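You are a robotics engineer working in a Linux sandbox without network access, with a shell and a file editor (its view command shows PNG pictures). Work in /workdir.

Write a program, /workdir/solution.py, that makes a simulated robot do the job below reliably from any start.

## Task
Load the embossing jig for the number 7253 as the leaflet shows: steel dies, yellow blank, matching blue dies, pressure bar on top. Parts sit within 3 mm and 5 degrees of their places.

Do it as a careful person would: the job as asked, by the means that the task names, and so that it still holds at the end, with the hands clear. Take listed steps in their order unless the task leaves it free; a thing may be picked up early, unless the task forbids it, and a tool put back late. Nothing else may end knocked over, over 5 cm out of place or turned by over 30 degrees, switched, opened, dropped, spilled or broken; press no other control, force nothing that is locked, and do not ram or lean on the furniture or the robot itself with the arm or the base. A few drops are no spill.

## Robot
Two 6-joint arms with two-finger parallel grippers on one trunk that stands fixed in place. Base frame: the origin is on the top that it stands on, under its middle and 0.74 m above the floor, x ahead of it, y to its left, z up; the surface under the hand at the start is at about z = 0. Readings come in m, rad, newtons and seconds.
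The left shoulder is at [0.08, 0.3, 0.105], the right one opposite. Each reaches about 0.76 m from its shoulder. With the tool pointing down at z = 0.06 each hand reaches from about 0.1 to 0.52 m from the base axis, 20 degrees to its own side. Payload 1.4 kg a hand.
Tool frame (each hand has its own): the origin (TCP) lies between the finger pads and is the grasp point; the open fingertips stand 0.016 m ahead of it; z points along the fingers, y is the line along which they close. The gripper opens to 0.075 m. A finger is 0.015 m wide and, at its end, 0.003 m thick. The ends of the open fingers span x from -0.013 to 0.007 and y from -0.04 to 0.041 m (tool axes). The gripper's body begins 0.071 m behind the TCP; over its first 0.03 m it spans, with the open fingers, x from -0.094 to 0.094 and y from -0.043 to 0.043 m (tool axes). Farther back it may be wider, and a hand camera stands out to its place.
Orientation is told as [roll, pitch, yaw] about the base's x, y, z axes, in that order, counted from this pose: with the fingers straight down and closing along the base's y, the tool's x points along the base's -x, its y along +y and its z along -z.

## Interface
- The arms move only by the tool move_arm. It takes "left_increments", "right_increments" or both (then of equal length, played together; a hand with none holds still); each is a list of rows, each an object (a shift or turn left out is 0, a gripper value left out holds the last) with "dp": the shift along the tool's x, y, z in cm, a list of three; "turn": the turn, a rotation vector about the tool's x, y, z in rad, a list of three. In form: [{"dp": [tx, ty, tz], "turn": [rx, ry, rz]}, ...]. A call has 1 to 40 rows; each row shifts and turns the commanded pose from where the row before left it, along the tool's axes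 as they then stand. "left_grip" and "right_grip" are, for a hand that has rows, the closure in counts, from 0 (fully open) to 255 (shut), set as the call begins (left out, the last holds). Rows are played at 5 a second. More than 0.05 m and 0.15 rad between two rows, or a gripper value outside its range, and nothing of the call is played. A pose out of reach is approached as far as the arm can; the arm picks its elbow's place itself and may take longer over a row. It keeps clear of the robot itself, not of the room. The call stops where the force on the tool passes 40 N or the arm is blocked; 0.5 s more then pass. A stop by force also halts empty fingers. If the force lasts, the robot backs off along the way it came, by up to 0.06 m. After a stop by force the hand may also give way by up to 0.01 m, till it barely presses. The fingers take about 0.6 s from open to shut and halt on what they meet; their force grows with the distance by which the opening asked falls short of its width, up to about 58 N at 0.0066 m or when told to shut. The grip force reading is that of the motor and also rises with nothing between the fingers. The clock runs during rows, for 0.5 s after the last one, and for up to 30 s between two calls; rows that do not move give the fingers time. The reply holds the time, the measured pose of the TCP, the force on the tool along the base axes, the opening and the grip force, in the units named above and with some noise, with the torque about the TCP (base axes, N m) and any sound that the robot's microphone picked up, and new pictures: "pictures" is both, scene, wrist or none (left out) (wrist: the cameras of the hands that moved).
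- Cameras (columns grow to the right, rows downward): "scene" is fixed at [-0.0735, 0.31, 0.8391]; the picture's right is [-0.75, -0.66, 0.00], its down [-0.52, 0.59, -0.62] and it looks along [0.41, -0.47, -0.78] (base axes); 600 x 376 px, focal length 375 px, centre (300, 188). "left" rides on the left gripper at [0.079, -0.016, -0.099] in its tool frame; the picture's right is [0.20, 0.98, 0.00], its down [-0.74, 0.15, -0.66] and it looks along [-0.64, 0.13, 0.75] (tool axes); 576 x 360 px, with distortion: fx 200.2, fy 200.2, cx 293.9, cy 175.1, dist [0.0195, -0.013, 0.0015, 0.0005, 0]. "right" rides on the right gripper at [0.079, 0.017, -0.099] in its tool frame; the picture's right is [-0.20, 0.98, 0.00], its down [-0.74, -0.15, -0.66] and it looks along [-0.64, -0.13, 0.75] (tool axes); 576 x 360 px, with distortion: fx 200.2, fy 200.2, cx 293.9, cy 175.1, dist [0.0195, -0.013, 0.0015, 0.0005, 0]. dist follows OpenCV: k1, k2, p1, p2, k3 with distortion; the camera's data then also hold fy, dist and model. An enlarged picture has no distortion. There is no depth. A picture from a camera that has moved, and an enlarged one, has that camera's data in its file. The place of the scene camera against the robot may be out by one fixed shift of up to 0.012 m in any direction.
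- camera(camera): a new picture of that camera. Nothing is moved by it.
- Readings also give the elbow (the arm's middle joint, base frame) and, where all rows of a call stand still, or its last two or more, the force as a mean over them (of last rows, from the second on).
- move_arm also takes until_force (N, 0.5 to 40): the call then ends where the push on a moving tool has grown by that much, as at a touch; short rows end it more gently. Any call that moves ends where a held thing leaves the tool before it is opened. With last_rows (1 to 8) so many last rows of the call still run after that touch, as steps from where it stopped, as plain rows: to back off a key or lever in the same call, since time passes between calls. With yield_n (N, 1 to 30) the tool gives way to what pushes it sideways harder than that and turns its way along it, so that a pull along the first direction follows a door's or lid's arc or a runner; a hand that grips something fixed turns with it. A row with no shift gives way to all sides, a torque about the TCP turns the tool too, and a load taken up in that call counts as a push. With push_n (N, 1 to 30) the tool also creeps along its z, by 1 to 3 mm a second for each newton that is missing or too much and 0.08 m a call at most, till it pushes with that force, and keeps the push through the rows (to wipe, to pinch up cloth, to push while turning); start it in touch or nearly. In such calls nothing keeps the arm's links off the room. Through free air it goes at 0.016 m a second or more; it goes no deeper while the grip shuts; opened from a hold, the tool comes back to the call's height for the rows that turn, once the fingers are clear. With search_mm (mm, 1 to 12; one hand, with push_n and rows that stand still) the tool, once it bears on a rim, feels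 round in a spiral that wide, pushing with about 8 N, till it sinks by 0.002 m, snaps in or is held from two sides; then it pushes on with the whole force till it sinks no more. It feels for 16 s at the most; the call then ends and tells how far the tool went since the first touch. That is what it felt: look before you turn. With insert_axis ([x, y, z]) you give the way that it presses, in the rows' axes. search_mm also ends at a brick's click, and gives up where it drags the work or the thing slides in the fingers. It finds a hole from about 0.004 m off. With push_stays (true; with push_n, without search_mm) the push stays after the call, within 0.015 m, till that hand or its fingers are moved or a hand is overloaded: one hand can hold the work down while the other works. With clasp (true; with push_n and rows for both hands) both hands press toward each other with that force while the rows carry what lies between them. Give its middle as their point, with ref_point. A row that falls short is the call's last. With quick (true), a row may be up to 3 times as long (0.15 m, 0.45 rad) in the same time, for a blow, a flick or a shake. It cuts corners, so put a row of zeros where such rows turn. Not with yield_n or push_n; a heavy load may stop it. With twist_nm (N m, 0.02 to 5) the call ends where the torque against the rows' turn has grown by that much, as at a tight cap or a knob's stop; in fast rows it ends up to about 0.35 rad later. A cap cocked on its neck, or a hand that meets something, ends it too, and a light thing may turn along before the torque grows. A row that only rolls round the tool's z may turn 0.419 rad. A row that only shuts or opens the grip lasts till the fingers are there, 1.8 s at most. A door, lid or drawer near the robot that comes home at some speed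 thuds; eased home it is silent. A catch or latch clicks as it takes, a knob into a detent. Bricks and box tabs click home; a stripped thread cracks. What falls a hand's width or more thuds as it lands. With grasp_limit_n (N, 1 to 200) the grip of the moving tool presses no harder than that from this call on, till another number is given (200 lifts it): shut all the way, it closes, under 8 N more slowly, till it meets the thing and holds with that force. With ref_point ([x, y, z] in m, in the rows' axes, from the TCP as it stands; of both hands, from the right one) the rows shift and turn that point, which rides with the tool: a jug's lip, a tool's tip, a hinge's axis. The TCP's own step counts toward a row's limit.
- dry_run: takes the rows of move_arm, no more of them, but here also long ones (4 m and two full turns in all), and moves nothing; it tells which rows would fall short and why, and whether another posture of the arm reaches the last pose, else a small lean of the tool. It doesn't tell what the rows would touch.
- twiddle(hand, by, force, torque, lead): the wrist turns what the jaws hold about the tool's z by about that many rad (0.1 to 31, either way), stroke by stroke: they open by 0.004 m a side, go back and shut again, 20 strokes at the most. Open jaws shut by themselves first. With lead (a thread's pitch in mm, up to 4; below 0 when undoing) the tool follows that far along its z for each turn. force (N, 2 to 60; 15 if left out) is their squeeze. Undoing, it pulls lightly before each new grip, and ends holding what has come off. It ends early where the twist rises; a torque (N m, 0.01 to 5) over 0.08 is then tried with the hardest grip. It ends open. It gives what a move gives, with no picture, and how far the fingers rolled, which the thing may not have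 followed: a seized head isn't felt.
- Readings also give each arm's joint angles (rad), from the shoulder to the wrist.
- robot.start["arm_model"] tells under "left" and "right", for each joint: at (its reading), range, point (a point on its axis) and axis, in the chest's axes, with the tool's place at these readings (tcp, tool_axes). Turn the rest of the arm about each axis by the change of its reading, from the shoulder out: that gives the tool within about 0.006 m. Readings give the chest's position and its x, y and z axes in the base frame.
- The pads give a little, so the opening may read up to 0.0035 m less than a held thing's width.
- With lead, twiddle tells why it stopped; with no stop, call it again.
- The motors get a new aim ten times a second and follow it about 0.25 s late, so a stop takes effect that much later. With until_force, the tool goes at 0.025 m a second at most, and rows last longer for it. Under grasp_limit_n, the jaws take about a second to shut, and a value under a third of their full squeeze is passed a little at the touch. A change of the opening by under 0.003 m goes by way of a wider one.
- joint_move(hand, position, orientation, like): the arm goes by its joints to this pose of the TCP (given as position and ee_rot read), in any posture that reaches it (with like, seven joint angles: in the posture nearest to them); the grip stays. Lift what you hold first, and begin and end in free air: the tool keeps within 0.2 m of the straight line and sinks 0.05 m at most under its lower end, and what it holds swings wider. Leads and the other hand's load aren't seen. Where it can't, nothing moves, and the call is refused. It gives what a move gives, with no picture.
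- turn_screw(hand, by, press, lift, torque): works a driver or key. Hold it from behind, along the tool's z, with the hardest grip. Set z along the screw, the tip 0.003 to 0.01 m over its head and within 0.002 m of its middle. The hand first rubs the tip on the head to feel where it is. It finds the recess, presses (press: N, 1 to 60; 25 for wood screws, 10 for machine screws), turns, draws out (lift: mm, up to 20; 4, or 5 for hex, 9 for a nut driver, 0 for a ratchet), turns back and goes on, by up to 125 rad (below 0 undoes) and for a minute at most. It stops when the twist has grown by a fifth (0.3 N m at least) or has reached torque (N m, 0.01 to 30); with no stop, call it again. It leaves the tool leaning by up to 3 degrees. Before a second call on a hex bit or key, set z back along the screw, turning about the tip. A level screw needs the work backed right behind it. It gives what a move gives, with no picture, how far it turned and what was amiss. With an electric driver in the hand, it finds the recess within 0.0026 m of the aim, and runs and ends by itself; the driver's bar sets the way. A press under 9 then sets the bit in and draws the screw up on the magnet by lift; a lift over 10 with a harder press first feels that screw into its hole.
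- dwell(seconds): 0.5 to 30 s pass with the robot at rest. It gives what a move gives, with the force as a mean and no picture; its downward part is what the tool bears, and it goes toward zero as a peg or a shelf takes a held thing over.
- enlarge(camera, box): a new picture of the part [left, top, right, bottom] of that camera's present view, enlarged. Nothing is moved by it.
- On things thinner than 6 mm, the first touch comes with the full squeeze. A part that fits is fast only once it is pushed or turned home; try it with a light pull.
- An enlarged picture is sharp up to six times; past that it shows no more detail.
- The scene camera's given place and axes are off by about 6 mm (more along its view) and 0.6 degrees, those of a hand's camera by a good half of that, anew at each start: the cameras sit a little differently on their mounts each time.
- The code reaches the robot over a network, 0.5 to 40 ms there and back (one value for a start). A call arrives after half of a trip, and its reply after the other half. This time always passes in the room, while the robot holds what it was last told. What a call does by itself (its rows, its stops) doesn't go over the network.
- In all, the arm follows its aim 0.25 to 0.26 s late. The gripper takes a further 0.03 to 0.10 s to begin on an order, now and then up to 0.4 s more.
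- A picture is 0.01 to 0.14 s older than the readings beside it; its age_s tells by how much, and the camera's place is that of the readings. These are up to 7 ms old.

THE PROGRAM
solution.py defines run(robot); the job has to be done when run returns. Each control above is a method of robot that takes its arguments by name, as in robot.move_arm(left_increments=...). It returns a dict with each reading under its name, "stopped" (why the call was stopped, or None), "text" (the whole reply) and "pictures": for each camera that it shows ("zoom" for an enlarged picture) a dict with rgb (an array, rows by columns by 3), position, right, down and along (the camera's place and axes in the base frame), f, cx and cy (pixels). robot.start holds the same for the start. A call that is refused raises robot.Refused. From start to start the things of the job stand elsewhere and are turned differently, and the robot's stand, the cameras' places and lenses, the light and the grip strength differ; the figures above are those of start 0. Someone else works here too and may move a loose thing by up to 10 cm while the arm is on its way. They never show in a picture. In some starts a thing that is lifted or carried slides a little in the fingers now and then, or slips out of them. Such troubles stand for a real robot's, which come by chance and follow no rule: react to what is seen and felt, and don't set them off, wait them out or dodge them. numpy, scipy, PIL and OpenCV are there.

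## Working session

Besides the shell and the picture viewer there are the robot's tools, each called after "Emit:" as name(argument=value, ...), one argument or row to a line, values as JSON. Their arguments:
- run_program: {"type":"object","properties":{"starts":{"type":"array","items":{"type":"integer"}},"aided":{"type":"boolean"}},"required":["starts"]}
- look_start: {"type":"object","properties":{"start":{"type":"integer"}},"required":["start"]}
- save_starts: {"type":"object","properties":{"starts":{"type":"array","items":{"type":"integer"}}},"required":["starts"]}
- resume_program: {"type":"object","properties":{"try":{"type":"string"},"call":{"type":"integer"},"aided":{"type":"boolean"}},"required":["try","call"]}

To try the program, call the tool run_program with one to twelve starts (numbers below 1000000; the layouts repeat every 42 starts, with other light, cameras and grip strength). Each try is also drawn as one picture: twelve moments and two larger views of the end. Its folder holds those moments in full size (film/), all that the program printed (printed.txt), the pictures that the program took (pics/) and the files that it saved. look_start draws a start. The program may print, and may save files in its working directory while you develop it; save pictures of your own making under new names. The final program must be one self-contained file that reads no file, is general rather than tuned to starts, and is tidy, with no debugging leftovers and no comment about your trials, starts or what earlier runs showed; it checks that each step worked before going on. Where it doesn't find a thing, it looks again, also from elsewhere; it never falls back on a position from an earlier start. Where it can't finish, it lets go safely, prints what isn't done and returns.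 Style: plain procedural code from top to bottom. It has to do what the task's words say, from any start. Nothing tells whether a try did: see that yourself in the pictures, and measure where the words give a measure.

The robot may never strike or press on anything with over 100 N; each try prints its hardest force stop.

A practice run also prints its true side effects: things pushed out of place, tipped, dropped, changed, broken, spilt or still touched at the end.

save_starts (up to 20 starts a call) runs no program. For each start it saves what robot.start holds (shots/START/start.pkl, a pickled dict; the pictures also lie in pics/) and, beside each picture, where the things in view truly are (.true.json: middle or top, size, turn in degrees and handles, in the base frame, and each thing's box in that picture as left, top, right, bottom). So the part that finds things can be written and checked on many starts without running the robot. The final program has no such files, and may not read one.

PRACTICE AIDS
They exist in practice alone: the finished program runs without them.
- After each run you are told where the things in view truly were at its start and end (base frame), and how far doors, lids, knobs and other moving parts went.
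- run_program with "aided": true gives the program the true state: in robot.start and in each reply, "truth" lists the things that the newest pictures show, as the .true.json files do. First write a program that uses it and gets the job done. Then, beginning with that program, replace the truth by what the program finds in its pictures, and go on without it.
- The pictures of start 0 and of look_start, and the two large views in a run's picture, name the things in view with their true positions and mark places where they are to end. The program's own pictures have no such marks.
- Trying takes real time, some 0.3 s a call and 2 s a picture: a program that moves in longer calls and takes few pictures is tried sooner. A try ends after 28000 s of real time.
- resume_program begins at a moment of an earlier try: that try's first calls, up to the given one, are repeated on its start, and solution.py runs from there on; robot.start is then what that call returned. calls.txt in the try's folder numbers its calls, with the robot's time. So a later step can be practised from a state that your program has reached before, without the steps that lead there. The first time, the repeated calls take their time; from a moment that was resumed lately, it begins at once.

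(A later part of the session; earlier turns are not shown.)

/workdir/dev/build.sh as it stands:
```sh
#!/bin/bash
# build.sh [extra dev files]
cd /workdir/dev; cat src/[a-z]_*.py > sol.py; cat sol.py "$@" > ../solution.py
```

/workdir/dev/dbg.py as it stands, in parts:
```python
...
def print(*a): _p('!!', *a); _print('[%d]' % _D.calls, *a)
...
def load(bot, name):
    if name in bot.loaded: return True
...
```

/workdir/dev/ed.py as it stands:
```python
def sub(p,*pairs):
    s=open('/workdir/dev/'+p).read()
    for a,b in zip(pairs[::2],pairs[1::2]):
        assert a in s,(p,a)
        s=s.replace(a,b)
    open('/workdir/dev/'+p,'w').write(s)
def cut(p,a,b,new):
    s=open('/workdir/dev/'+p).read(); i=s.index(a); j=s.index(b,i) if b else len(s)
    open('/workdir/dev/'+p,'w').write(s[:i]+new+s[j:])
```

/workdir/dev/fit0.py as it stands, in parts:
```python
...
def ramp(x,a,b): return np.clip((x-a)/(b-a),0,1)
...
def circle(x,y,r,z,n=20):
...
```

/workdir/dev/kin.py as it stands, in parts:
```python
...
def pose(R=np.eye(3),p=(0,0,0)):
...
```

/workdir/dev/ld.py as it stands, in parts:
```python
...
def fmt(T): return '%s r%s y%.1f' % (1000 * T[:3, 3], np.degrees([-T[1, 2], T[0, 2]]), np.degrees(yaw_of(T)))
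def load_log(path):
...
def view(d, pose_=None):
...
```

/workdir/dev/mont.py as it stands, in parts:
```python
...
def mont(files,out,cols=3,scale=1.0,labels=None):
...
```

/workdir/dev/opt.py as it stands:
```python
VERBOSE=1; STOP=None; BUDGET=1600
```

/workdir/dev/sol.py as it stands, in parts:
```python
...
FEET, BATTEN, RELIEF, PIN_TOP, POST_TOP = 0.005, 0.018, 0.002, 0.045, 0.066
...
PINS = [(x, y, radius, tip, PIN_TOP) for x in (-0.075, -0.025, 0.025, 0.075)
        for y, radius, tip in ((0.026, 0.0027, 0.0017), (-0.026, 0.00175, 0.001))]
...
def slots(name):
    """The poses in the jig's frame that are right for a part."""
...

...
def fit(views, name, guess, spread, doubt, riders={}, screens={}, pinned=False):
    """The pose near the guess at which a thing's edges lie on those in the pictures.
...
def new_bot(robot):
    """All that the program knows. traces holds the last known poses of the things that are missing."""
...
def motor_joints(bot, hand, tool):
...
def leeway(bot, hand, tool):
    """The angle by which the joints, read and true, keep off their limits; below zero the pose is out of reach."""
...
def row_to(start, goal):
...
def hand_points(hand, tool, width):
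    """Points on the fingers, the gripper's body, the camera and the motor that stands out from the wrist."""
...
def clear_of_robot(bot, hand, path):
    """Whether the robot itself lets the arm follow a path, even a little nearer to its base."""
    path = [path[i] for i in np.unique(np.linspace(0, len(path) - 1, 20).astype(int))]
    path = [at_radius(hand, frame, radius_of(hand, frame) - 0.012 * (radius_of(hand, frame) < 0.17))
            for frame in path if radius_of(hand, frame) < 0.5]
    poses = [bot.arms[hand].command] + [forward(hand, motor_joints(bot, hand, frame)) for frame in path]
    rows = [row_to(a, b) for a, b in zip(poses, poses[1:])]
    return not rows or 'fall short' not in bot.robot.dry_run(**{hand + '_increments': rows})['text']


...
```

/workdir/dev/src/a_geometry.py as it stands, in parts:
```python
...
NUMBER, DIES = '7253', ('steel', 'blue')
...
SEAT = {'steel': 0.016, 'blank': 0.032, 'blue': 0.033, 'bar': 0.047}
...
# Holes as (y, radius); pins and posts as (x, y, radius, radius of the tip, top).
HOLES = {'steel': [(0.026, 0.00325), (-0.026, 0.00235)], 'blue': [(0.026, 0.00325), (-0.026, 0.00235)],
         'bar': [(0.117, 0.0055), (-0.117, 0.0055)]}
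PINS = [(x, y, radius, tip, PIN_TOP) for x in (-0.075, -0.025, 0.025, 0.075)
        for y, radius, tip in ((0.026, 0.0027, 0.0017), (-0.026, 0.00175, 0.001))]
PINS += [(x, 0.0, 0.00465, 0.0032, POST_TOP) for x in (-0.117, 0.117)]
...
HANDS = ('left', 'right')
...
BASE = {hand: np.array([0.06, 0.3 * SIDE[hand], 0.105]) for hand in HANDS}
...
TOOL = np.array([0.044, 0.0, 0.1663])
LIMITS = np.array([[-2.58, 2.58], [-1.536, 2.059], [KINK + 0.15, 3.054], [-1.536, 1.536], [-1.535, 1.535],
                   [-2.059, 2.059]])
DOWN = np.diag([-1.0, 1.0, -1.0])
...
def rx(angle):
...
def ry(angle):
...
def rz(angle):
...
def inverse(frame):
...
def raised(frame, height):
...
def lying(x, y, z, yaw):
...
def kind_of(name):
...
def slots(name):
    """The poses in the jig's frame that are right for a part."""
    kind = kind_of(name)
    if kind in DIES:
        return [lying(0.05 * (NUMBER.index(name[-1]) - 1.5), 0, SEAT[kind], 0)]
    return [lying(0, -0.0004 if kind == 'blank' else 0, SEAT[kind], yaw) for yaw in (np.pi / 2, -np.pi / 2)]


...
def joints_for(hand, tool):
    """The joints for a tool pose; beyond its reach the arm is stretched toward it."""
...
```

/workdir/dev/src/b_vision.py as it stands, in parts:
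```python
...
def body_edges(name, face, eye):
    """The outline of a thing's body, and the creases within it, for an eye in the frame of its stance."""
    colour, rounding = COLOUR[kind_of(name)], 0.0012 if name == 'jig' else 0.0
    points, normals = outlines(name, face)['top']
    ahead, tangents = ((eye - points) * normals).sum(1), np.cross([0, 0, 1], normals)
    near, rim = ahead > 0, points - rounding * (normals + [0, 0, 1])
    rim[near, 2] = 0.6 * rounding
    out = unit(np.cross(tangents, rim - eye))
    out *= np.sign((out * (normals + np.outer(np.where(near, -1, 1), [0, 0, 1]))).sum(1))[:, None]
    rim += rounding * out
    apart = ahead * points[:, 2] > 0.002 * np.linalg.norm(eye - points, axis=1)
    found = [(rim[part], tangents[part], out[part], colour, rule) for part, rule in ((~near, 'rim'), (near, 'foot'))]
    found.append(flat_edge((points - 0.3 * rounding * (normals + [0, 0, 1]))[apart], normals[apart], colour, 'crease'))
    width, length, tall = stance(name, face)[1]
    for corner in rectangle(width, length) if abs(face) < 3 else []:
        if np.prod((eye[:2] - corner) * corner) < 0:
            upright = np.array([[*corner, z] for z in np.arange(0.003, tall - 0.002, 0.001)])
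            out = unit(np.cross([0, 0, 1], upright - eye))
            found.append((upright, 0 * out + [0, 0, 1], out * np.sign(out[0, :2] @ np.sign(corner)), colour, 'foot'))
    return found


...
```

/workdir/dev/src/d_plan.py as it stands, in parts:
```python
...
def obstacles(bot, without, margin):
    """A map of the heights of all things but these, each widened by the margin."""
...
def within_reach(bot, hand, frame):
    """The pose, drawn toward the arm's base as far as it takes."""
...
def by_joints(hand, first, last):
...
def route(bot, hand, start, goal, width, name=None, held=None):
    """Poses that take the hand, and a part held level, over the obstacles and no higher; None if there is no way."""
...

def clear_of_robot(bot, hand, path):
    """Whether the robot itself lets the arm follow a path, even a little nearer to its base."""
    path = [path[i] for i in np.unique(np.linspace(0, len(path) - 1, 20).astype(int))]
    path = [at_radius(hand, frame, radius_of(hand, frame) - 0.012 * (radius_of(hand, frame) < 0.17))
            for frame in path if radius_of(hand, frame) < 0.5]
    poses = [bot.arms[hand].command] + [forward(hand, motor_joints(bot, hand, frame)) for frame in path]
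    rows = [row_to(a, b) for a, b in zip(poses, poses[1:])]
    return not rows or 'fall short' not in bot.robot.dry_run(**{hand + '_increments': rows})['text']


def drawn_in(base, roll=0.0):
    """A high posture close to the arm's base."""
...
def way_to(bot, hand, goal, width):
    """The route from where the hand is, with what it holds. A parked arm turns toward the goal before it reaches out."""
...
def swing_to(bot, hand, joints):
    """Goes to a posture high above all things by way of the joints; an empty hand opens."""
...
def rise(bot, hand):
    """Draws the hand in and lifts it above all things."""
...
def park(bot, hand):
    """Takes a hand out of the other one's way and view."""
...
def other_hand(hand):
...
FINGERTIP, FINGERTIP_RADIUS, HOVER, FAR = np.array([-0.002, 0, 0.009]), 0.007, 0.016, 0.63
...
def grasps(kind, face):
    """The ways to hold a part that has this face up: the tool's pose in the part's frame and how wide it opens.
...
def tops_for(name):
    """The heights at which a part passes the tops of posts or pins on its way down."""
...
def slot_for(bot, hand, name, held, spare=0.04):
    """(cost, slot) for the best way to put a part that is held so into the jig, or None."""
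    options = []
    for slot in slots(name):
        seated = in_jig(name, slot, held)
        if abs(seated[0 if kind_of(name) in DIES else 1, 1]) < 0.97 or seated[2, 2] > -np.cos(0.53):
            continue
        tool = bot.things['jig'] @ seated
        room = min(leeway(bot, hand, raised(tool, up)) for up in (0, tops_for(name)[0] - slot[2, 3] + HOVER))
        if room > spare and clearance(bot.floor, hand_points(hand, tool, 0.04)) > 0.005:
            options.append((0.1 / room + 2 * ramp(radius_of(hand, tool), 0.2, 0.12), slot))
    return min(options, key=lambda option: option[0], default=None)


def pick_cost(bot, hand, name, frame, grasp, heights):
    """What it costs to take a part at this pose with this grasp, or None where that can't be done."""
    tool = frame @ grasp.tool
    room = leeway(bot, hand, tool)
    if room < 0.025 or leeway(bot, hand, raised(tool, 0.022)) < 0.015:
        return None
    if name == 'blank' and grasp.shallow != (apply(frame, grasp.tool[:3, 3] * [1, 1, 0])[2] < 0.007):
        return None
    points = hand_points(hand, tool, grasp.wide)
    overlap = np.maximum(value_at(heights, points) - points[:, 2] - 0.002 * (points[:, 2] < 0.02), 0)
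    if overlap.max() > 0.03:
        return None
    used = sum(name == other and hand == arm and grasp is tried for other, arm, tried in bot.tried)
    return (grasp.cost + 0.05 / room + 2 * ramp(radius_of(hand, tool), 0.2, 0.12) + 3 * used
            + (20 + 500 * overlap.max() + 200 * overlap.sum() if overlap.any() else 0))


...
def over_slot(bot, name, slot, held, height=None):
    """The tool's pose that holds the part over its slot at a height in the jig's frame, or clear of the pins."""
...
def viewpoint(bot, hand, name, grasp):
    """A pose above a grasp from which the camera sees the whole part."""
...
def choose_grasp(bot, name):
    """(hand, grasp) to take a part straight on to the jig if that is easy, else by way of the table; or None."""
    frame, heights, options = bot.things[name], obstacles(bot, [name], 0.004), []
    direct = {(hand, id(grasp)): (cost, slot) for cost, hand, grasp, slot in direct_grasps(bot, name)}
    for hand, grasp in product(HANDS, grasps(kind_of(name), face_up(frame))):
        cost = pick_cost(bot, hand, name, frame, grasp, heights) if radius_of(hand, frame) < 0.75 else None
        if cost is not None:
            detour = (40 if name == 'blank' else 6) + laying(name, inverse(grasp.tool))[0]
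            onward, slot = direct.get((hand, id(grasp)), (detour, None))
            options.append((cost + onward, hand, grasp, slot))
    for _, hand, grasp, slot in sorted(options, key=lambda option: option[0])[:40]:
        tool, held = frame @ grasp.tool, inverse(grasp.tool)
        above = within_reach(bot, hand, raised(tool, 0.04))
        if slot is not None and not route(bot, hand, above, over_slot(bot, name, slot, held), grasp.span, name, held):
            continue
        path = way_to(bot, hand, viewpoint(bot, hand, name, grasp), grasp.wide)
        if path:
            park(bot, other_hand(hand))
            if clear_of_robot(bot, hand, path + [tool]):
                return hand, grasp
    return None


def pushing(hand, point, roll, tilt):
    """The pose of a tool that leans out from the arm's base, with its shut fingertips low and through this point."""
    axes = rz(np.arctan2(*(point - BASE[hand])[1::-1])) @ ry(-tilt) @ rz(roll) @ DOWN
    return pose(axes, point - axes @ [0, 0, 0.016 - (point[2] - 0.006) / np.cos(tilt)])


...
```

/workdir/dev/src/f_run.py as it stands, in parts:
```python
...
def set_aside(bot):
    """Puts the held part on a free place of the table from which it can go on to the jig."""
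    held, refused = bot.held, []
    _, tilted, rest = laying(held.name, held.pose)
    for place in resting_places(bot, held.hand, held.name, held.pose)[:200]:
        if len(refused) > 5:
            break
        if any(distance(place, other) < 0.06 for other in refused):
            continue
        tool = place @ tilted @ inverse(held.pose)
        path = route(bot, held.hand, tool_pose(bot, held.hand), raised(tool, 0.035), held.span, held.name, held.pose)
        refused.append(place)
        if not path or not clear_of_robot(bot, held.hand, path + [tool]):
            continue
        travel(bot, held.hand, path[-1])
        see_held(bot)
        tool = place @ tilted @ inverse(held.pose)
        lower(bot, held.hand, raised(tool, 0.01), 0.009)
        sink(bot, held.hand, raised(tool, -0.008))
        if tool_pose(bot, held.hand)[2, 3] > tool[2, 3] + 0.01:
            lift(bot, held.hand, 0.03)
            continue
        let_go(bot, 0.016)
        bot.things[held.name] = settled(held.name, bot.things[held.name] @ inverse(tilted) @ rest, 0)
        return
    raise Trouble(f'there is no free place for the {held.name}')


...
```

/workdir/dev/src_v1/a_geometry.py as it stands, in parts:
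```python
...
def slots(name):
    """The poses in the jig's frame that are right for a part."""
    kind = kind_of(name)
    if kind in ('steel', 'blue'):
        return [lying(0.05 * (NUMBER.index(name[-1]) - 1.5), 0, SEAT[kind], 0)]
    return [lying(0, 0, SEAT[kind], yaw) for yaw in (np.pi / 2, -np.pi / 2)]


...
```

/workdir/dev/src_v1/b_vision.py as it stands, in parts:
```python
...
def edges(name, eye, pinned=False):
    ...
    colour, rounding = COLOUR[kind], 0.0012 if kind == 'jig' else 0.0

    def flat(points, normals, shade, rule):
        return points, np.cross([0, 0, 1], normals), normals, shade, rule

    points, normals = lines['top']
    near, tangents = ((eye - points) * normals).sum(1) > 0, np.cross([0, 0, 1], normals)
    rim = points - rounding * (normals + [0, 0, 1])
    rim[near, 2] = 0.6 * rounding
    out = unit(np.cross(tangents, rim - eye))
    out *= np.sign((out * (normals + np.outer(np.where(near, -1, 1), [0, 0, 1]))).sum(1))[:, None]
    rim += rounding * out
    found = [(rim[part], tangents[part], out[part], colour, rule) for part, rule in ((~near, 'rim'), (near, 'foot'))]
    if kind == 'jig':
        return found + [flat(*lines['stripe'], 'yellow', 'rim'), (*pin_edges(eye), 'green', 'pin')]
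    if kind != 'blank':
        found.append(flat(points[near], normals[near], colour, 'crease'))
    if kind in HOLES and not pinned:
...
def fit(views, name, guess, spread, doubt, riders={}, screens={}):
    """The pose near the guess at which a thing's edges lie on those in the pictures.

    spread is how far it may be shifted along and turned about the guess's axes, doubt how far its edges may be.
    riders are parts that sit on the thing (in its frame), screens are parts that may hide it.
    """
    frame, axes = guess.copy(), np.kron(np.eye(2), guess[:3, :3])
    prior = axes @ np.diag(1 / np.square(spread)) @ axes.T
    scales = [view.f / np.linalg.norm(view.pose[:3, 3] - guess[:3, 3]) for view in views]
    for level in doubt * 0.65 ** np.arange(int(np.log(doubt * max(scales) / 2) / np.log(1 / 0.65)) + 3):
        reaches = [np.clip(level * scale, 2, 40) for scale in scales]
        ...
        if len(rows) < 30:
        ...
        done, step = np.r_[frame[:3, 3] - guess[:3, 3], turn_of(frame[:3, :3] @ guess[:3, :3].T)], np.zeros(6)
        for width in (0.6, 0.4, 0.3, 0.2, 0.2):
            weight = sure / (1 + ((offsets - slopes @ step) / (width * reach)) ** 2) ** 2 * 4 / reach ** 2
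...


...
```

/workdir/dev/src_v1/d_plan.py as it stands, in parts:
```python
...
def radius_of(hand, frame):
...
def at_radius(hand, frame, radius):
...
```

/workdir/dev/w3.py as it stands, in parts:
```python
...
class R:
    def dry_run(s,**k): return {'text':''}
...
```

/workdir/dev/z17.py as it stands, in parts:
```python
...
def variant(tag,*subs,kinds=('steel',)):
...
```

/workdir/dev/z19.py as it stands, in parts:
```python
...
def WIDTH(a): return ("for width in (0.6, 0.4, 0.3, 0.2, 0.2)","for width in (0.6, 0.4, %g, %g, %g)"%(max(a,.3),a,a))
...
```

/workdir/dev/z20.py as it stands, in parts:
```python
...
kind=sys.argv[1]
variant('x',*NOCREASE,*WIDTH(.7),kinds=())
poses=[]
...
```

```bash
cd /workdir/dev; cp -r src src_v5; python - <<'EOF'
from ed import *
sub('src/a_geometry.py',"""HOLES = {'steel': [(0.026, 0.00325), (-0.026, 0.00235)], 'blue': [(0.026, 0.00325), (-0.026, 0.00235)],
         'bar': [(0.117, 0.0055), (-0.117, 0.0055)]}""","""HOLES = {kind: [(0.02645, 0.0032), (-0.02553, 0.0022)] for kind in DIES}
HOLES['bar'] = [(0.117, 0.0055), (-0.117, 0.0055)]""",
"((0.026, 0.0027, 0.0017), (-0.026, 0.00175, 0.001))","((0.02645, 0.0027, 0.0017), (-0.02553, 0.00175, 0.001))",
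"lying(0, -0.0004 if kind == 'blank' else 0, SEAT[kind], yaw)","lying(0, 0, SEAT[kind], yaw)")
sub('src/b_vision.py',"    rim[near, 2] = 0.6 * rounding\n","    rim[near, 2] = 0.0003 if kind_of(name) in DIES else 0.6 * rounding\n",
"    apart = ahead * points[:, 2] > 0.002 * np.linalg.norm(eye - points, axis=1)\n",
"    apart = ahead * points[:, 2] > 0.002 * np.linalg.norm(eye - points, axis=1)\n    apart &= kind_of(name) not in DIES or face != 3\n")
EOF
./build.sh dbg.py opt.py; sed -i "s/^NOCREASE=.*/NOCREASE=()/" z17.py; sed -i "s/WIDTH(.7),kinds=())/WIDTH(.5),kinds=())/" z20.py; python z20.py steel 2>/dev/null | grep -v std; python z20.py blue 2>/dev/null | grep -v std; python - <<'EOF'
from z21 import *
K=('steel','blue')
variant('new',kinds=K); variant('w.3',*WIDTH(.3),kinds=K); variant('w.5',*WIDTH(.5),kinds=K)
EOF
```

```text
hole+ x y r | hole- x y r | digit x y r | rim foot crease (y) | err
(np.float64(-1.0), '2') 26 [-0.03  0.18  0.08 -0.02  0.06 -0.01  0.05 -0.07  0.    0.02 -0.07   nan  0.15]
(np.float64(-1.0), '3') 28 [-0.    0.19  0.08 -0.02  0.11 -0.    0.09 -0.19  0.    0.04 -0.05   nan  0.03]
(np.float64(-1.0), '5') 26 [ 0.01  0.21  0.06  0.01  0.12 -0.02  0.01 -0.14  0.    0.03 -0.     nan -0.01]
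(np.float64(-1.0), '7') 30 [-0.02  0.17  0.1   0.02  0.03  0.   -0.04 -0.23  0.    0.04 -0.04   nan -0.23]
(np.float64(1.0), '2') 22 [ 0.03 -0.03 -0.05  0.01 -0.1   0.02 -0.02  0.06  0.   -0.02 -0.03   nan  0.2 ]
(np.float64(1.0), '3') 16 [ 0.   -0.07 -0.05 -0.01 -0.1   0.03  0.04  0.26  0.   -0.01 -0.02   nan  0.23]
(np.float64(1.0), '5') 20 [-0.01 -0.08 -0.06 -0.01 -0.11  0.02  0.05  0.16  0.   -0.02  0.06   nan -0.14]
(np.float64(1.0), '7') 20 [ 0.04 -0.07 -0.04  0.03 -0.07  0.03 -0.01  0.27  0.   -0.    0.     nan  0.66]
hole+ x y r | hole- x y r | digit x y r | rim foot crease (y) | err
(np.float64(-1.0), '2') 22 [-0.01  0.1   0.07 -0.01  0.13  0.04 -0.   -0.18 -0.04  0.05 -0.03   nan -0.68]
(np.float64(-1.0), '3') 20 [ 0.06  0.03  0.06  0.01  0.04  0.02  0.09 -0.17 -0.04 -0.02 -0.05   nan -0.55]
(np.float64(-1.0), '5') 22 [ 0.05  0.02  0.04  0.02  0.05 -0.02  0.08 -0.15 -0.08 -0.04 -0.01   nan -0.7 ]
(np.float64(-1.0), '7') 28 [ 0.01  0.02  0.05  0.   -0.    0.04 -0.07 -0.09 -0.11 -0.03 -0.07   nan -0.72]
(np.float64(1.0), '2') 18 [ 0.04  0.02  0.02  0.01  0.03  0.02  0.09  0.02 -0.1   0.04  0.01   nan -0.32]
(np.float64(1.0), '3') 16 [ 0.04  0.    0.01  0.03 -0.01  0.02  0.1   0.07 -0.1   0.03 -0.     nan -0.45]
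(np.float64(1.0), '5') 16 [ 0.03 -0.01 -0.01  0.01  0.    0.02  0.11  0.08 -0.11  0.07 -0.01   nan -0.4 ]
(np.float64(1.0), '7') 14 [ 0.02 -0.03 -0.01 -0.01 -0.01  0.02  0.05  0.13 -0.1   0.05 -0.01   nan  0.3 ]
new steel                      n188 depth mean 0.07 std 0.63  >1.8: 0  worst [-1.7 -1.7  1.5  1.5] q0.95
new blue                       n156 depth mean -0.41 std 0.64  >1.8: 2  worst [-1.8 -1.5  1.2  3.5] q0.78
w.3 steel                      n188 depth mean 0.09 std 0.62  >1.8: 0  worst [-1.6 -1.6  1.5  1.6] q0.96
w.3 blue                       n156 depth mean -0.45 std 0.53  >1.8: 1  worst [-1.8 -1.5  1.1  1.1] q0.78
w.5 steel                      n188 depth mean 0.09 std 0.61  >1.8: 0  worst [-1.4 -1.4  1.5  1.6] q0.97
w.5 blue                       n156 depth mean -0.49 std 0.51  >1.8: 0  worst [-1.7 -1.5  1.   1.1] q0.79
```

```bash
cd /workdir/dev; python - <<'EOF'
from z21 import *
W=WIDTH(.3)
def SD(z): return ("height + RELIEF, 0.0015)","height + RELIEF - %g, 0.0015)"%z)
def BD(o,z): return ("points + 0.00095 * normals","points + %g * normals - [0, 0, %g]"%(o,z))
variant('sd.2',*W,*SD(.0002)); variant('sd.35',*W,*SD(.00035))
for o,z in ((.00105,0),(.00095,.00015),(.00105,.00015),(.0011,.00025)): variant('bd %g %g'%(o,z),*W,*BD(o,z),kinds=('blue',))
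EOF
cat > z22.py <<'EOF'
from ld import *
import sol,glob
items=[]
for r in [p[:-8] for p in sorted(glob.glob('../runs/028_*/log.pkl'))]:
    V,F=load_log(r+'/log.pkl'); fs=[f for f in F if f['name']=='jig' and f['by']=='see_work' and f['quality']>0.7]
    for f in fs[::7]: items.append((f,[view(V[i],p) for i,p in zip(f['views'],f['poses'])]))
print(len(items))
base=list(sol.PINS)
for dy,dp in ((-0.00047,0),(0,0),(0.0003,0),(0,0.0004),(0,-0.0004)):
    sol.PINS[:]=[(x,y+(dy if y else dp),*r) for x,y,*r in base]
    Q=[sol.fit(vs,'jig',f['pose'],f['spread'],0.004,{n:slots(n)[0] if n[0]!='b' or n[1]=='l' and n[2]=='u' else s for n,s in f['riders'].items()},f['screens']) for f,vs in items]
    print(dy,dp,'q %.3f count %.0f'%(np.mean([q.quality for q in Q]),np.mean([q.count for q in Q])),flush=True)
EOF
time python z22.py
```

```text
sd.2 steel                     n188 depth mean -0.22 std 0.62  >1.8: 2  worst [-1.9 -1.9  1.3  1.5] q0.98
sd.35 steel                    n188 depth mean -0.51 std 0.63  >1.8: 2  worst [-2.2 -2.1  1.2  1.4] q0.97
bd 0.00105 0 blue              n156 depth mean -0.50 std 0.54  >1.8: 1  worst [-1.9 -1.7  1.1  1.1] q0.83
bd 0.00095 0.00015 blue        n156 depth mean -0.49 std 0.55  >1.8: 1  worst [-1.8 -1.7  1.1  1.3] q0.76
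bd 0.00105 0.00015 blue        n156 depth mean -0.61 std 0.57  >1.8: 2  worst [-2.1 -1.8  1.   1.1] q0.82
bd 0.0011 0.00025 blue         n156 depth mean -0.68 std 0.58  >1.8: 5  worst [-2.1 -2.   0.9  1. ] q0.82
76
-0.00047 0 q 0.879 count 689
0 0 q 0.881 count 692
0.0003 0 q 0.879 count 689
0 0.0004 q 0.881 count 691
0 -0.0004 q 0.880 count 691
real	1m0.709s
user	1m0.437s
sys	0m0.384s
```

```bash
cd /workdir/dev; python - <<'EOF'
from ed import *
sub('src/b_vision.py',"for width in (0.6, 0.4, 0.3, 0.2, 0.2)","for width in (0.6, 0.4, 0.3, 0.3, 0.3)","points + 0.00095 * normals","points + 0.001 * normals")
sub('src/d_plan.py',"""        room = min(leeway(bot, hand, raised(tool, up)) for up in (0, tops_for(name)[0] - slot[2, 3] + HOVER))
""","""        hover = raised(tool, tops_for(name)[0] - slot[2, 3] + HOVER)
        room = min(leeway(bot, hand, tool), leeway(bot, hand, hover))
""","""            options.append((0.1 / room + 2 * ramp(radius_of(hand, tool), 0.2, 0.12), slot))
""","""            stretch = ramp(motor_joints(bot, hand, hover)[2], 0.9, 0.65)
            options.append((0.1 / room + 6 * stretch + 2 * ramp(radius_of(hand, tool), 0.2, 0.12), slot))
""")
EOF
cat > x2.py <<'EOF'

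import pickle
def run(robot):
    bot = new_bot(robot); out = []; rng = np.random.default_rng(int(1e4 * robot.start['left_position'][0]))
    for hand in HANDS:
        rise(bot, hand); park(bot, hand)
    for hand in HANDS:
        swing_to(bot, hand, drawn_in(0)); n = 0
        while n < 450:
            r, a = rng.uniform(0.06, 0.17), rng.uniform(-1.7, 1.7)
            p = np.r_[BASE[hand][:2] + r * np.array([np.cos(a), np.sin(a)]), rng.choice([0.012, 0.012, 0.05])]
            tool = pose(rz(rng.uniform(-3.14, 3.14)) @ rx(rng.uniform(-0.2, 0.2)) @ ry(rng.uniform(-0.75, 0.75)) @ DOWN, p)
            q = joints_for(hand, tool)
            if (q < LIMITS[:, 0] + 0.03).any() or (q > LIMITS[:, 1] - 0.03).any(): continue
            far = at_radius(hand, raised(tool, 0.05), 0.25)
            path = by_joints(hand, drawn_in(0), joints_for(hand, far))[::5] + [far, raised(tool, 0.03), tool]
            poses = [bot.arms[hand].command] + path
            t = robot.dry_run(**{hand + '_increments': [row_to(a, b) for a, b in zip(poses, poses[1:])]})['text']
            out.append((hand, tool, len(path), t)); n += 1
        park(bot, hand)
    pickle.dump(out, open('dry.pkl', 'wb'))
EOF
./build.sh x2.py; cat build.sh
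```

```text
#!/bin/bash
# build.sh [extra dev files]
cd /workdir/dev; cat src/[a-z]_*.py > sol.py; cat sol.py "$@" > ../solution.py
```

Emit:
run_program(
  starts=[25],
)

```text
start 25: the program ran to its end; ended at 61 s after 908 calls; force stops 0; side effects: none; picture: runs/029_start25/film.png
truly, at the start (base frame, m): embossing jig middle [0.345, -0.03, 0.036], turned -90.0 degrees; plate blank middle [0.517, 0.068, 0.019], turned -87.0 degrees; pressure bar middle [0.513, -0.227, 0.007], turned -106.0 degrees; steel die middle [0.463, 0.281, 0.008], turned -106.0 degrees; steel die middle [0.436, 0.079, 0.008], turned -166.0 degrees; steel die middle [0.196, 0.286, 0.008], turned 10.0 degrees; steel die middle [0.18, 0.056, 0.008], turned 176.0 degrees; nylon die middle [0.221, -0.252, 0.007], turned 139.0 degrees; nylon die middle [0.17, -0.074, 0.007], turned -115.0 degrees; nylon die middle [0.144, -0.342, 0.007], turned 8.0 degrees; nylon die middle [0.333, -0.366, 0.007], turned 37.0 degrees; reflective tape roll middle [0.61, 0.43, 0.013], turned -180.0 degrees; wooden batten middle [0.517, 0.068, 0.009], turned -87.0 degrees; reflective tape roll middle [0.62, -0.46, 0.013], turned 180.0 degrees; reflective tape roll middle [0.71, 0.38, 0.013], turned 180.0 degrees; reflective tape roll middle [0.62, 0.55, 0.013], turned -180.0 degrees
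truly, at the end (base frame, m): embossing jig middle [0.345, -0.03, 0.036], turned -90.0 degrees; plate blank middle [0.517, 0.068, 0.019], turned -87.0 degrees; pressure bar middle [0.513, -0.227, 0.007], turned -106.0 degrees; steel die middle [0.463, 0.281, 0.008], turned -106.0 degrees; steel die middle [0.436, 0.079, 0.008], turned -166.0 degrees; steel die middle [0.196, 0.286, 0.008], turned 10.0 degrees; steel die middle [0.18, 0.056, 0.008], turned 176.0 degrees; nylon die middle [0.221, -0.252, 0.007], turned 139.0 degrees; nylon die middle [0.17, -0.074, 0.007], turned -115.0 degrees; nylon die middle [0.144, -0.342, 0.007], turned 8.0 degrees; nylon die middle [0.333, -0.366, 0.007], turned 37.0 degrees; printing screen middle [0.405, 0.69, 0.01], turned -87.0 degrees
```

```bash
cd /workdir/dev; cp ../runs/029_start25/dry.pkl .; cat > z23.py <<'EOF'
from ld import *
import re,collections
D=pickle.load(open('dry.pkl','rb'))
print(collections.Counter(re.sub(r'[-\d.]+','#',t)[:110] for *_,t in D).most_common(6))
X=[]
for hand,tool,n,t in D:
    bad='fall short' in t
    m=re.search(r'fall short: row ([\d, ]+)\(row (\d+): ([^;]*);.*?short by ([\d.]+) m',t)
    first=int(m.group(2)) if m else 0
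    q=joints_for(hand,tool); P=hand_points(hand,tool,0.075); b=BASE[hand]
    wrist=tool[:3,3]-tool[:3,:3]@TOOL
    X.append((bad,first-n,float(m.group(4)) if m else 0,radius_of(hand,tool),np.linalg.norm(wrist[:2]-b[:2]),*np.degrees(q),np.linalg.norm(P[:,:2]-b[:2],axis=1).min(),np.linalg.norm(P[48:-12,:2]-b[:2],axis=1).min(),np.linalg.norm(P[:48,:2]-b[:2],axis=1).min(),tool[2,3], 'body' in t))
X=np.array(X,float); print(len(X),X[:,0].mean(), collections.Counter(X[X[:,0]>0][:,1]))
import matplotlib; matplotlib.use('Agg'); import matplotlib.pyplot as plt
f,a=plt.subplots(2,3,figsize=(16,10)); c=np.where(X[:,0]>0,np.where(X[:,1]>=-1,'r','y'),'g')
for ax,(i,j) in zip(a.ravel(),((3,4),(12,13),(12,7),(12,10),(12,5),(4,10))): ax.scatter(X[:,i],X[:,j],c=c,s=8); ax.set_title(str((i,j))); ax.grid()
plt.tight_layout(); plt.savefig('o1.png')
EOF
python z23.py
```

```text
[("right hand would fall short: row #, # (row #: the arm would meet the robot's body; short by # m and # rad; no ", 243), ("left hand would fall short: row #, # (row #: the arm would meet the robot's body; short by # m and # rad; no c", 216), ('every row is in reach', 188), ("right hand would fall short: row # (row #: the arm would meet the robot's body; short by # m and # rad; no cle", 41), ("left hand would fall short: row # (row #: the arm would meet the robot's body; short by # m and # rad; no clea", 34), ('left hand would fall short: row #, #, # (row #: joint # at its end (# is at the shoulder); short by # m and # ', 27)]
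900 0.7911111111111111 Counter({np.float64(-1.0): 475, np.float64(0.0): 78, np.float64(-2.0): 55, np.float64(-3.0): 49, np.float64(-5.0): 20, np.float64(-6.0): 18, np.float64(-4.0): 13, np.float64(-7.0): 3, np.float64(-8.0): 1})Traceback (most recent call last):
  File "/workdir/dev/z23.py", line 14, in <module>
    import matplotlib; matplotlib.use('Agg'); import matplotlib.pyplot as plt
    ^^^^^^^^^^^^^^^^^
ModuleNotFoundError: No module named 'matplotlib'
```

```bash
cd /workdir/dev; cat > plot.py <<'EOF'
import cv2,numpy as np
def scat(x,y,c,w=520,h=440):
    im=np.full((h,w,3),255,np.uint8); x0,x1,y0,y1=x.min(),x.max(),y.min(),y.max()
    fx=lambda v:int(50+(v-x0)/(x1-x0)*(w-60)); fy=lambda v:int(h-25-(v-y0)/(y1-y0)*(h-45))
    for t in np.linspace(0,1,7):
        a,b=x0+t*(x1-x0),y0+t*(y1-y0); cv2.line(im,(fx(a),0),(fx(a),h-25),(220,)*3); cv2.line(im,(50,fy(b)),(w,fy(b)),(220,)*3)
        cv2.putText(im,'%.3g'%a,(fx(a)-20,h-8),0,.4,(0,0,0)); cv2.putText(im,'%.3g'%b,(2,fy(b)),0,.4,(0,0,0))
    for a,b,k in zip(x,y,c): cv2.circle(im,(fx(a),fy(b)),2,{'r':(0,0,255),'g':(0,160,0),'y':(0,200,230),'b':(255,0,0)}[k],-1)
    return im
EOF
sed -i '/^import matplotlib/,$d' z23.py; cat >> z23.py <<'EOF'
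from plot import scat; from mont import mont
c=np.where(X[:,0]>0,np.where((X[:,1]>=-1)&(X[:,-1]>0),'r','y'),'g'); P=((3,4),(12,13),(12,7),(12,10),(12,5),(4,10))
mont([scat(X[:,i],X[:,j],c) for i,j in P],'o1.png',3,1,[str(p) for p in P])
EOF
python z23.py >/dev/null
```

```text
(no output)
```

View /workdir/dev/o1.png

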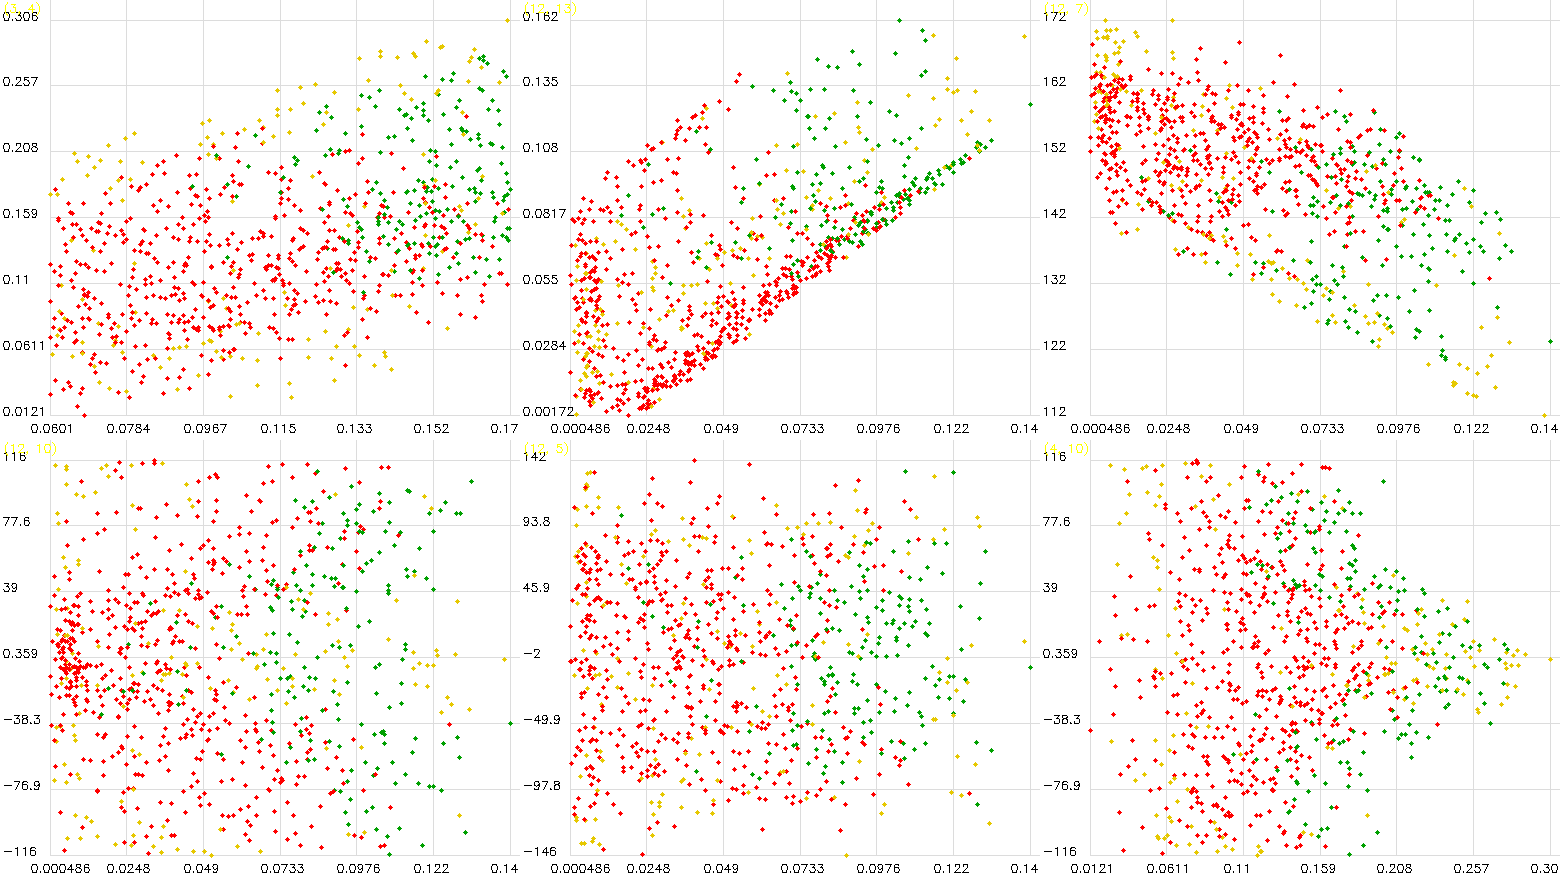

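```bash
cd /workdir/dev; cat > z24.py <<'EOF'
from ld import *
import re
from scipy.optimize import differential_evolution
D=pickle.load(open('dry.pkl','rb')); P=[];y=[];sh=[]
for hand,tool,n,t in D:
    bad='fall short' in t
    m=re.search(r'fall short: row ([\d, ]+)\(row (\d+): ([^;]*);.*?short by ([\d.]+) m',t)
    if bad and not('body' in t and m and int(m.group(2))>=n-1): continue
    P.append(np.stack([hand_points(hand,T,0.075)-[*BASE[hand][:2],0] for T in (tool,raised(tool,0.03))]).reshape(-1,3)); y.append(bad)
P=np.array(P); y=np.array(y); print(P.shape,y.mean())
def gap(p):
    a,b,h,r,h2,c=p
    d=np.stack([abs(P[...,0]-c)-a,abs(P[...,1])-b,P[...,2]-h],-1); box=np.linalg.norm(np.maximum(d,0),axis=-1)+np.minimum(d.max(-1),0)
    cyl=np.maximum(np.linalg.norm(P[...,:2],axis=-1)-r,P[...,2]-h2)
    return np.minimum(box,cyl).min(1)
def loss(p): return np.log1p(np.exp(np.clip(np.where(y,1,-1)*gap(p)/0.003,-30,6))).mean()
r=differential_evolution(loss,[(0.02,0.11),(0.02,0.14),(0,0.2),(0,0.1),(0,0.3),(-0.03,0.03)],maxiter=25,popsize=8,seed=1,polish=False)
g=gap(r.x); print(1000*r.x,r.fun,((g<0)!=y).sum(), 'ok min',1000*np.sort(g[~y])[:8],'bad max',1000*np.sort(g[y])[-8:])
EOF
time python z24.py
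```

```text
(741, 286, 3) 0.7462887989203779
[ 26.9 109.1  55.   65.4 114.1  17.1] 0.20062888630398562 60 ok min [-26.6 -24.6 -21.4 -11.2 -10.6  -9.5  -8.6  -8.6] bad max [ 4.2  6.6  7.7  9.2  9.8  9.8 15.1 19.8]
real	0m22.967s
user	0m20.148s
sys	0m3.001s
```

```bash
cd /workdir/dev; python - <<'EOF'
from ed import *
sub('src/d_plan.py',"def pick_cost(bot,",'''def base_gap(hand, points):
    """How far these points keep from the room that the robot guards round an arm's base: a column on a plate."""
    x, y, z = (points - BASE[hand] * [1, 1, 0]).T
    column, plate = [np.hypot(x, y) - 0.066, z - 0.115], [abs(x - 0.015) - 0.03, abs(y) - 0.108, z - 0.055]
    return min(np.max(column, 0).min(), np.max(plate, 0).min())


def pick_cost(bot,''',
"""    return (grasp.cost + 0.05 / room + 2 * ramp(radius_of(hand, tool), 0.2, 0.12) + 3 * used
""","""    cramped = 40 * ramp(min(base_gap(arm, points) for arm in HANDS), 0.025, -0.015)
    return (grasp.cost + 0.05 / room + 2 * ramp(radius_of(hand, tool), 0.2, 0.12) + cramped + 3 * used
""")
EOF
./build.sh dbg.py opt.py; cat > z25.py <<'EOF'
from ld import *
import sys
d,c=pickle.load(open(sys.argv[1],'rb')); bot=SimpleNamespace(**d); name=sys.argv[2]
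for frame in (bot.things[name], lying(0.144,-0.342,0,np.radians(8))):
  heights=obstacles(bot,[name],0.004); O=[]
  print(fmt(frame))
  for hand,g in product(HANDS,grasps(kind_of(name),3)):
    c=pick_cost(bot,hand,name,frame,g,heights)
    if c is not None: O.append((c,hand,g))
  O.sort(key=lambda o:o[0])
  for c,hand,g in O[:8]:
    T=frame@g.tool; print('%.1f'%c,hand,'own %.1f span %.0f wide %.0f'%(g.cost,1000*g.span,1000*g.wide),'z',100*g.tool[:3,2],'gap %.0f'%(1000*base_gap('right',hand_points(hand,T,g.wide))),np.degrees(joints_for(hand,T)))
EOF
python z25.py ../runs/028_start25/state_blue5.pkl 'blue 5'
```

```text
[ 137.1 -356.3    0. ] r[ 0. -0.] y7.2
35.4 right own 4.2 span 32 wide 45 z [-20.5  17.4 -96.3] gap -4 [-45.7 -11.2 143.   63.4  -3.4 -38.6]
36.9 right own 2.2 span 32 wide 45 z [-10.3  17.4 -97.9] gap -8 [-50.5 -15.  145.4  61.2   0.3 -32.8]
42.3 right own 11.1 span 32 wide 51 z [-27.7  28.  -91.9] gap -4 [-40.   -3.4 141.1  65.6  -0.8 -30.1]
43.3 right own 4.4 span 32 wide 45 z [-20.5  17.4 -96.3] gap -11 [-19.9 -27.  149.4  72.8   3.5 116.5]
43.4 right own 13.5 span 32 wide 51 z [-31.3  51.  -80.1] gap -3 [-46.   12.2 135.2  69.3   3.2 -24.6]
43.4 right own 4.0 span 32 wide 45 z [-20.8   0.  -97.8] gap -12 [-38.3 -20.3 146.4  62.4  -8.5 -45.2]
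44.1 right own 2.0 span 32 wide 45 z [-10.5   0.  -99.5] gap -19 [-43.6 -25.5 149.   60.3  -4.6 -39.4]
45.9 right own 8.6 span 32 wide 45 z [-19.5  34.2 -91.9] gap -10 [-48.4  -4.8 142.5  65.4   1.8 -36.2]
[ 144. -342.    0.] r[-0.  0.] y8.0
28.4 right own 7.9 span 32 wide 51 z [-23.1  53.2 -81.5] gap 7 [-47.4  12.6 134.4  67.9   6.4 -19.5]
29.3 right own 7.5 span 32 wide 51 z [-27.7  28.  -91.9] gap 5 [-38.7  -1.3 139.   65.4  -0.6 -30.6]
29.4 right own 10.4 span 32 wide 61 z [-36.1  45.4 -81.5] gap 8 [-38.5  14.  132.6  68.8   2.9 -14.5]
30.2 right own 9.9 span 32 wide 51 z [-31.3  51.  -80.1] gap 7 [-44.4  13.9 132.9  69.8   3.6 -25.2]
30.6 right own 12.4 span 32 wide 61 z [-43.4  41.2 -80.1] gap 9 [-35.5  14.8 131.4  70.6  -0.  -20.3]
32.7 right own 5.0 span 32 wide 45 z [-19.5  34.2 -91.9] gap -1 [-46.6  -2.7 140.6  65.2   2.2 -37.1]
32.8 right own 5.9 span 32 wide 58 z [-14.8  55.4 -81.9] gap 0 [-50.6  11.5 135.5  66.9   9.3 -13.6]
34.7 right own 10.4 span 32 wide 61 z [-21.3  54.  -81.5] gap 3 [-44.8  12.8 133.9  67.7   9.   -2.5]
```

```bash
cd /workdir/dev; python - <<'EOF'
from ed import *
cut('src/d_plan.py',"    for _, hand, grasp, slot in sorted(options","def pushing(",'''    doubtful = []
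    for _, hand, grasp, slot in sorted(options, key=lambda option: option[0])[:30]:
        tool, held = frame @ grasp.tool, inverse(grasp.tool)
        above = within_reach(bot, hand, raised(tool, 0.04))
        if slot is not None and not route(bot, hand, above, over_slot(bot, name, slot, held), grasp.span, name, held):
            continue
        path = way_to(bot, hand, viewpoint(bot, hand, name, grasp), grasp.wide)
        if path:
            park(bot, other_hand(hand))
            if clear_of_robot(bot, hand, path + [tool], 0.012):
                return hand, grasp
            doubtful.append((hand, grasp, path + [tool]))
    for spare, (hand, grasp, path) in product((0.004, -0.004, -0.015), doubtful):
        if bot.arms[other_hand(hand)].parked and clear_of_robot(bot, hand, path, spare):
            return hand, grasp
    return None


''')
cut('src/d_plan.py',"def clear_of_robot(","    poses = [bot.arms",'''def clear_of_robot(bot, hand, path, spare):
    """Whether the robot itself lets the arm follow a path, with so much to spare where it comes near its base."""
    path = [path[i] for i in np.unique(np.linspace(0, len(path) - 1, 20).astype(int))]
    path = [at_radius(hand, frame, radius_of(hand, frame) - spare * (radius_of(hand, frame) < 0.17))
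            for frame in path if radius_of(hand, frame) < 0.5]
''')
sub('src/f_run.py',"clear_of_robot(bot, held.hand, path + [tool])","clear_of_robot(bot, held.hand, path + [tool], 0.012)")
EOF
./build.sh dbg.py opt.py; grep -v "both\|sight" ../runs/028_start21/dbg.txt | cut -c1-170 | head -32; cat z9.py; cat z8.py
```

```text
[  9   26] mount left [  77.2  -17.4 -102.3]
[ 17   52] mount right [  76.    17.  -105.5]
[ 34   99] calib left [-0.  -0.3  0.7 -0.2  0.7  4.2  0.7 -0.2] [1.4 1.4 0.7] [356.8 223.4   4.7] r[-1.2 -1. ] y-152.1
[ 48  133] calib right [-1.   0.7  1.6  2.2 -0.1 -4.1  0.8 -0.1] [19.7  7.   3. ] [349.8 213.9   6.4] r[0. 0.] y-153.2
[ 80  201]   thing jig [349.8 213.9   6.4] r[0. 0.] y-153.2
[ 80  201]   thing bar [394.8 -12.4   0. ] r[-0.  0.] y107.3
[ 80  201]   thing blue 5 [202.   40.8   0. ] r[ 0. -0.] y33.3
[ 80  201]   thing blue 3 [ 95.1 139.5   0. ] r[ 0. -0.] y59.0
[ 80  201]   thing blue 7 [69.9 50.   0. ] r[-0.  0.] y-123.9
[ 80  201]   thing steel 2 [432.8 401.6   0. ] r[-0. -0.] y-164.7
[ 80  201]   thing blank [576.3 196.   18. ] r[-0.  0.] y127.5
[ 80  201]   thing steel 5 [535.6 288.6   0. ] r[-0. -0.] y101.9
[ 80  201]   thing steel 3 [689.  449.3   0. ] r[ 0. -0.] y115.7
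[ 80  201]   thing steel 7 [740.5 207.4  -0. ] r[-0. -0.] y89.3
[ 80  201]   thing blue 2 [ 146.  -210.8    0. ] r[ 0. -0.] y82.2
[ 80  201] survey found 11
[ 80  201] === LOAD steel 7 call 80
[ 80  202] !! No hand can take the steel 7 where it lies.
[ 83  208]  NEAR right steel 7 [759.2 227.2   0. ] r[0. 0.] y89.9 tilt 0 TRUE[739 216 z0 y90 t0] q0.95
[ 83  208] !! No hand can take the steel 7 where it lies.
[ 86  215]  NEAR right steel 7 [758.9 226.9   0. ] r[-0. -0.] y89.8 tilt 0 TRUE[739 216 z0 y90 t0] q0.97
[ 86  215] !! No hand can take the steel 7 where it lies.
[ 89  221]  NEAR right steel 7 [758.7 226.7   0. ] r[-0. -0.] y89.8 tilt 0 TRUE[739 216 z0 y90 t0] q0.97
[ 89  221] !! No hand can take the steel 7 where it lies.
[ 92  228]  NEAR right steel 7 [758.5 226.4   0. ] r[0. 0.] y89.7 tilt 0 TRUE[739 216 z0 y90 t0] q0.95
[ 92  229] !! No hand can take the steel 7 where it lies.
[ 95  235]  NEAR right steel 7 [757.9 226.1   0. ] r[ 0. -0.] y89.8 tilt 0 TRUE[739 216 z0 y90 t0] q0.97
[ 95  235] !! No hand can take the steel 7 where it lies.
[ 98  241]  NEAR right steel 7 [757.6 225.9   0. ] r[ 0. -0.] y89.8 tilt 0 TRUE[739 216 z0 y90 t0] q0.96
[ 98  242] !! No hand can take the steel 7 where it lies.
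[101  247]  NEAR right steel 7 [757.5 225.6  -0. ] r[0. 0.] y89.7 tilt 0 TRUE[739 216 z0 y90 t0] q0.96
[101  248] !! No hand can take the steel 7 where it lies.
from ld import *
d,n=pickle.load(open(f'st_21.pkl','rb')); bot=SimpleNamespace(**d); bot.tried=[]
name='steel 7'; hand='left'; heights=obstacles(bot,[name],0.004); print(bot.things['blank'][:3,3])
for sh in ([0,0,0],[0,0.03,0],[0,0.06,0],[0,0.09,0],[-0.03,0.11,0]):
    frame=shifted(bot.things[name],sh); foot,width=frame,0.032; print('at',1000*frame[:2,3], 'grasp',min((pick_cost(bot,hand,name,frame,g,heights) or 99) for g in grasps('steel',3)))
    for side,slant,length in product((-1,1),np.radians([0,15,-15,30,-30]),(0.03,0.06)):
        way=foot[:3,:3]@[-side*np.cos(slant),np.sin(slant),0]
        if way[0]>0.1 or way[1]<0: continue
        swept=np.vstack([apply(frame,part_points(name))+s*length*way for s in np.linspace(0.2,1,9)])
        touch=apply(foot,[side*(width/2+0.006),-0.75*width*np.tan(slant),0.012]); back=0.012; out=[]
        for roll in (1.5,-1.5):
          for tilt in np.arange(0.1,1.1,0.05):
            first=pushing(hand,touch-back*way,roll,tilt)
            if leeway(bot,hand,at_radius(hand,raised(first,0.03),radius_of(hand,first)+0.006))>0.04:
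                stroke=[pushing(hand,touch+s*way,roll,tilt) for s in np.arange(-back,length+0.004,0.008)]
                P=np.vstack([hand_points(hand,t,0) for t in stroke]); c=P[:,2]-value_at(heights,P); c[value_at(heights,P)==0]=1; i=c.argmin()
                out.append('roll %.1f tilt %.0f clear %.0f pt %d %s'%(roll,np.degrees(tilt),1000*c[i],i%len(hand_points(hand,first,0)),1000*P[i])); break
        print('  ',1000*length*way[:2],'swept',value_at(heights,swept).max()>0,*out)
from ld import *
from mont import mont
ims=[]
for s in ('21','11'):
    d,n=pickle.load(open(f'st_{s}.pkl','rb')); bot=SimpleNamespace(**d)
    h=obstacles(bot,[],0); c=cells(np.array([[0.45,-0.1],[0.95,0.5]])); h=h[c[0,1]:c[1,1],c[0,0]:c[1,0]]
    im=cv2.applyColorMap(np.clip(np.sqrt(h)*500,0,255).astype(np.uint8).T[::-1,::-1],cv2.COLORMAP_JET)
    ims.append(cv2.resize(im,None,fx=5,fy=5,interpolation=cv2.INTER_NEAREST))
mont(ims,'o1.png',2,1,['21','11'])
```

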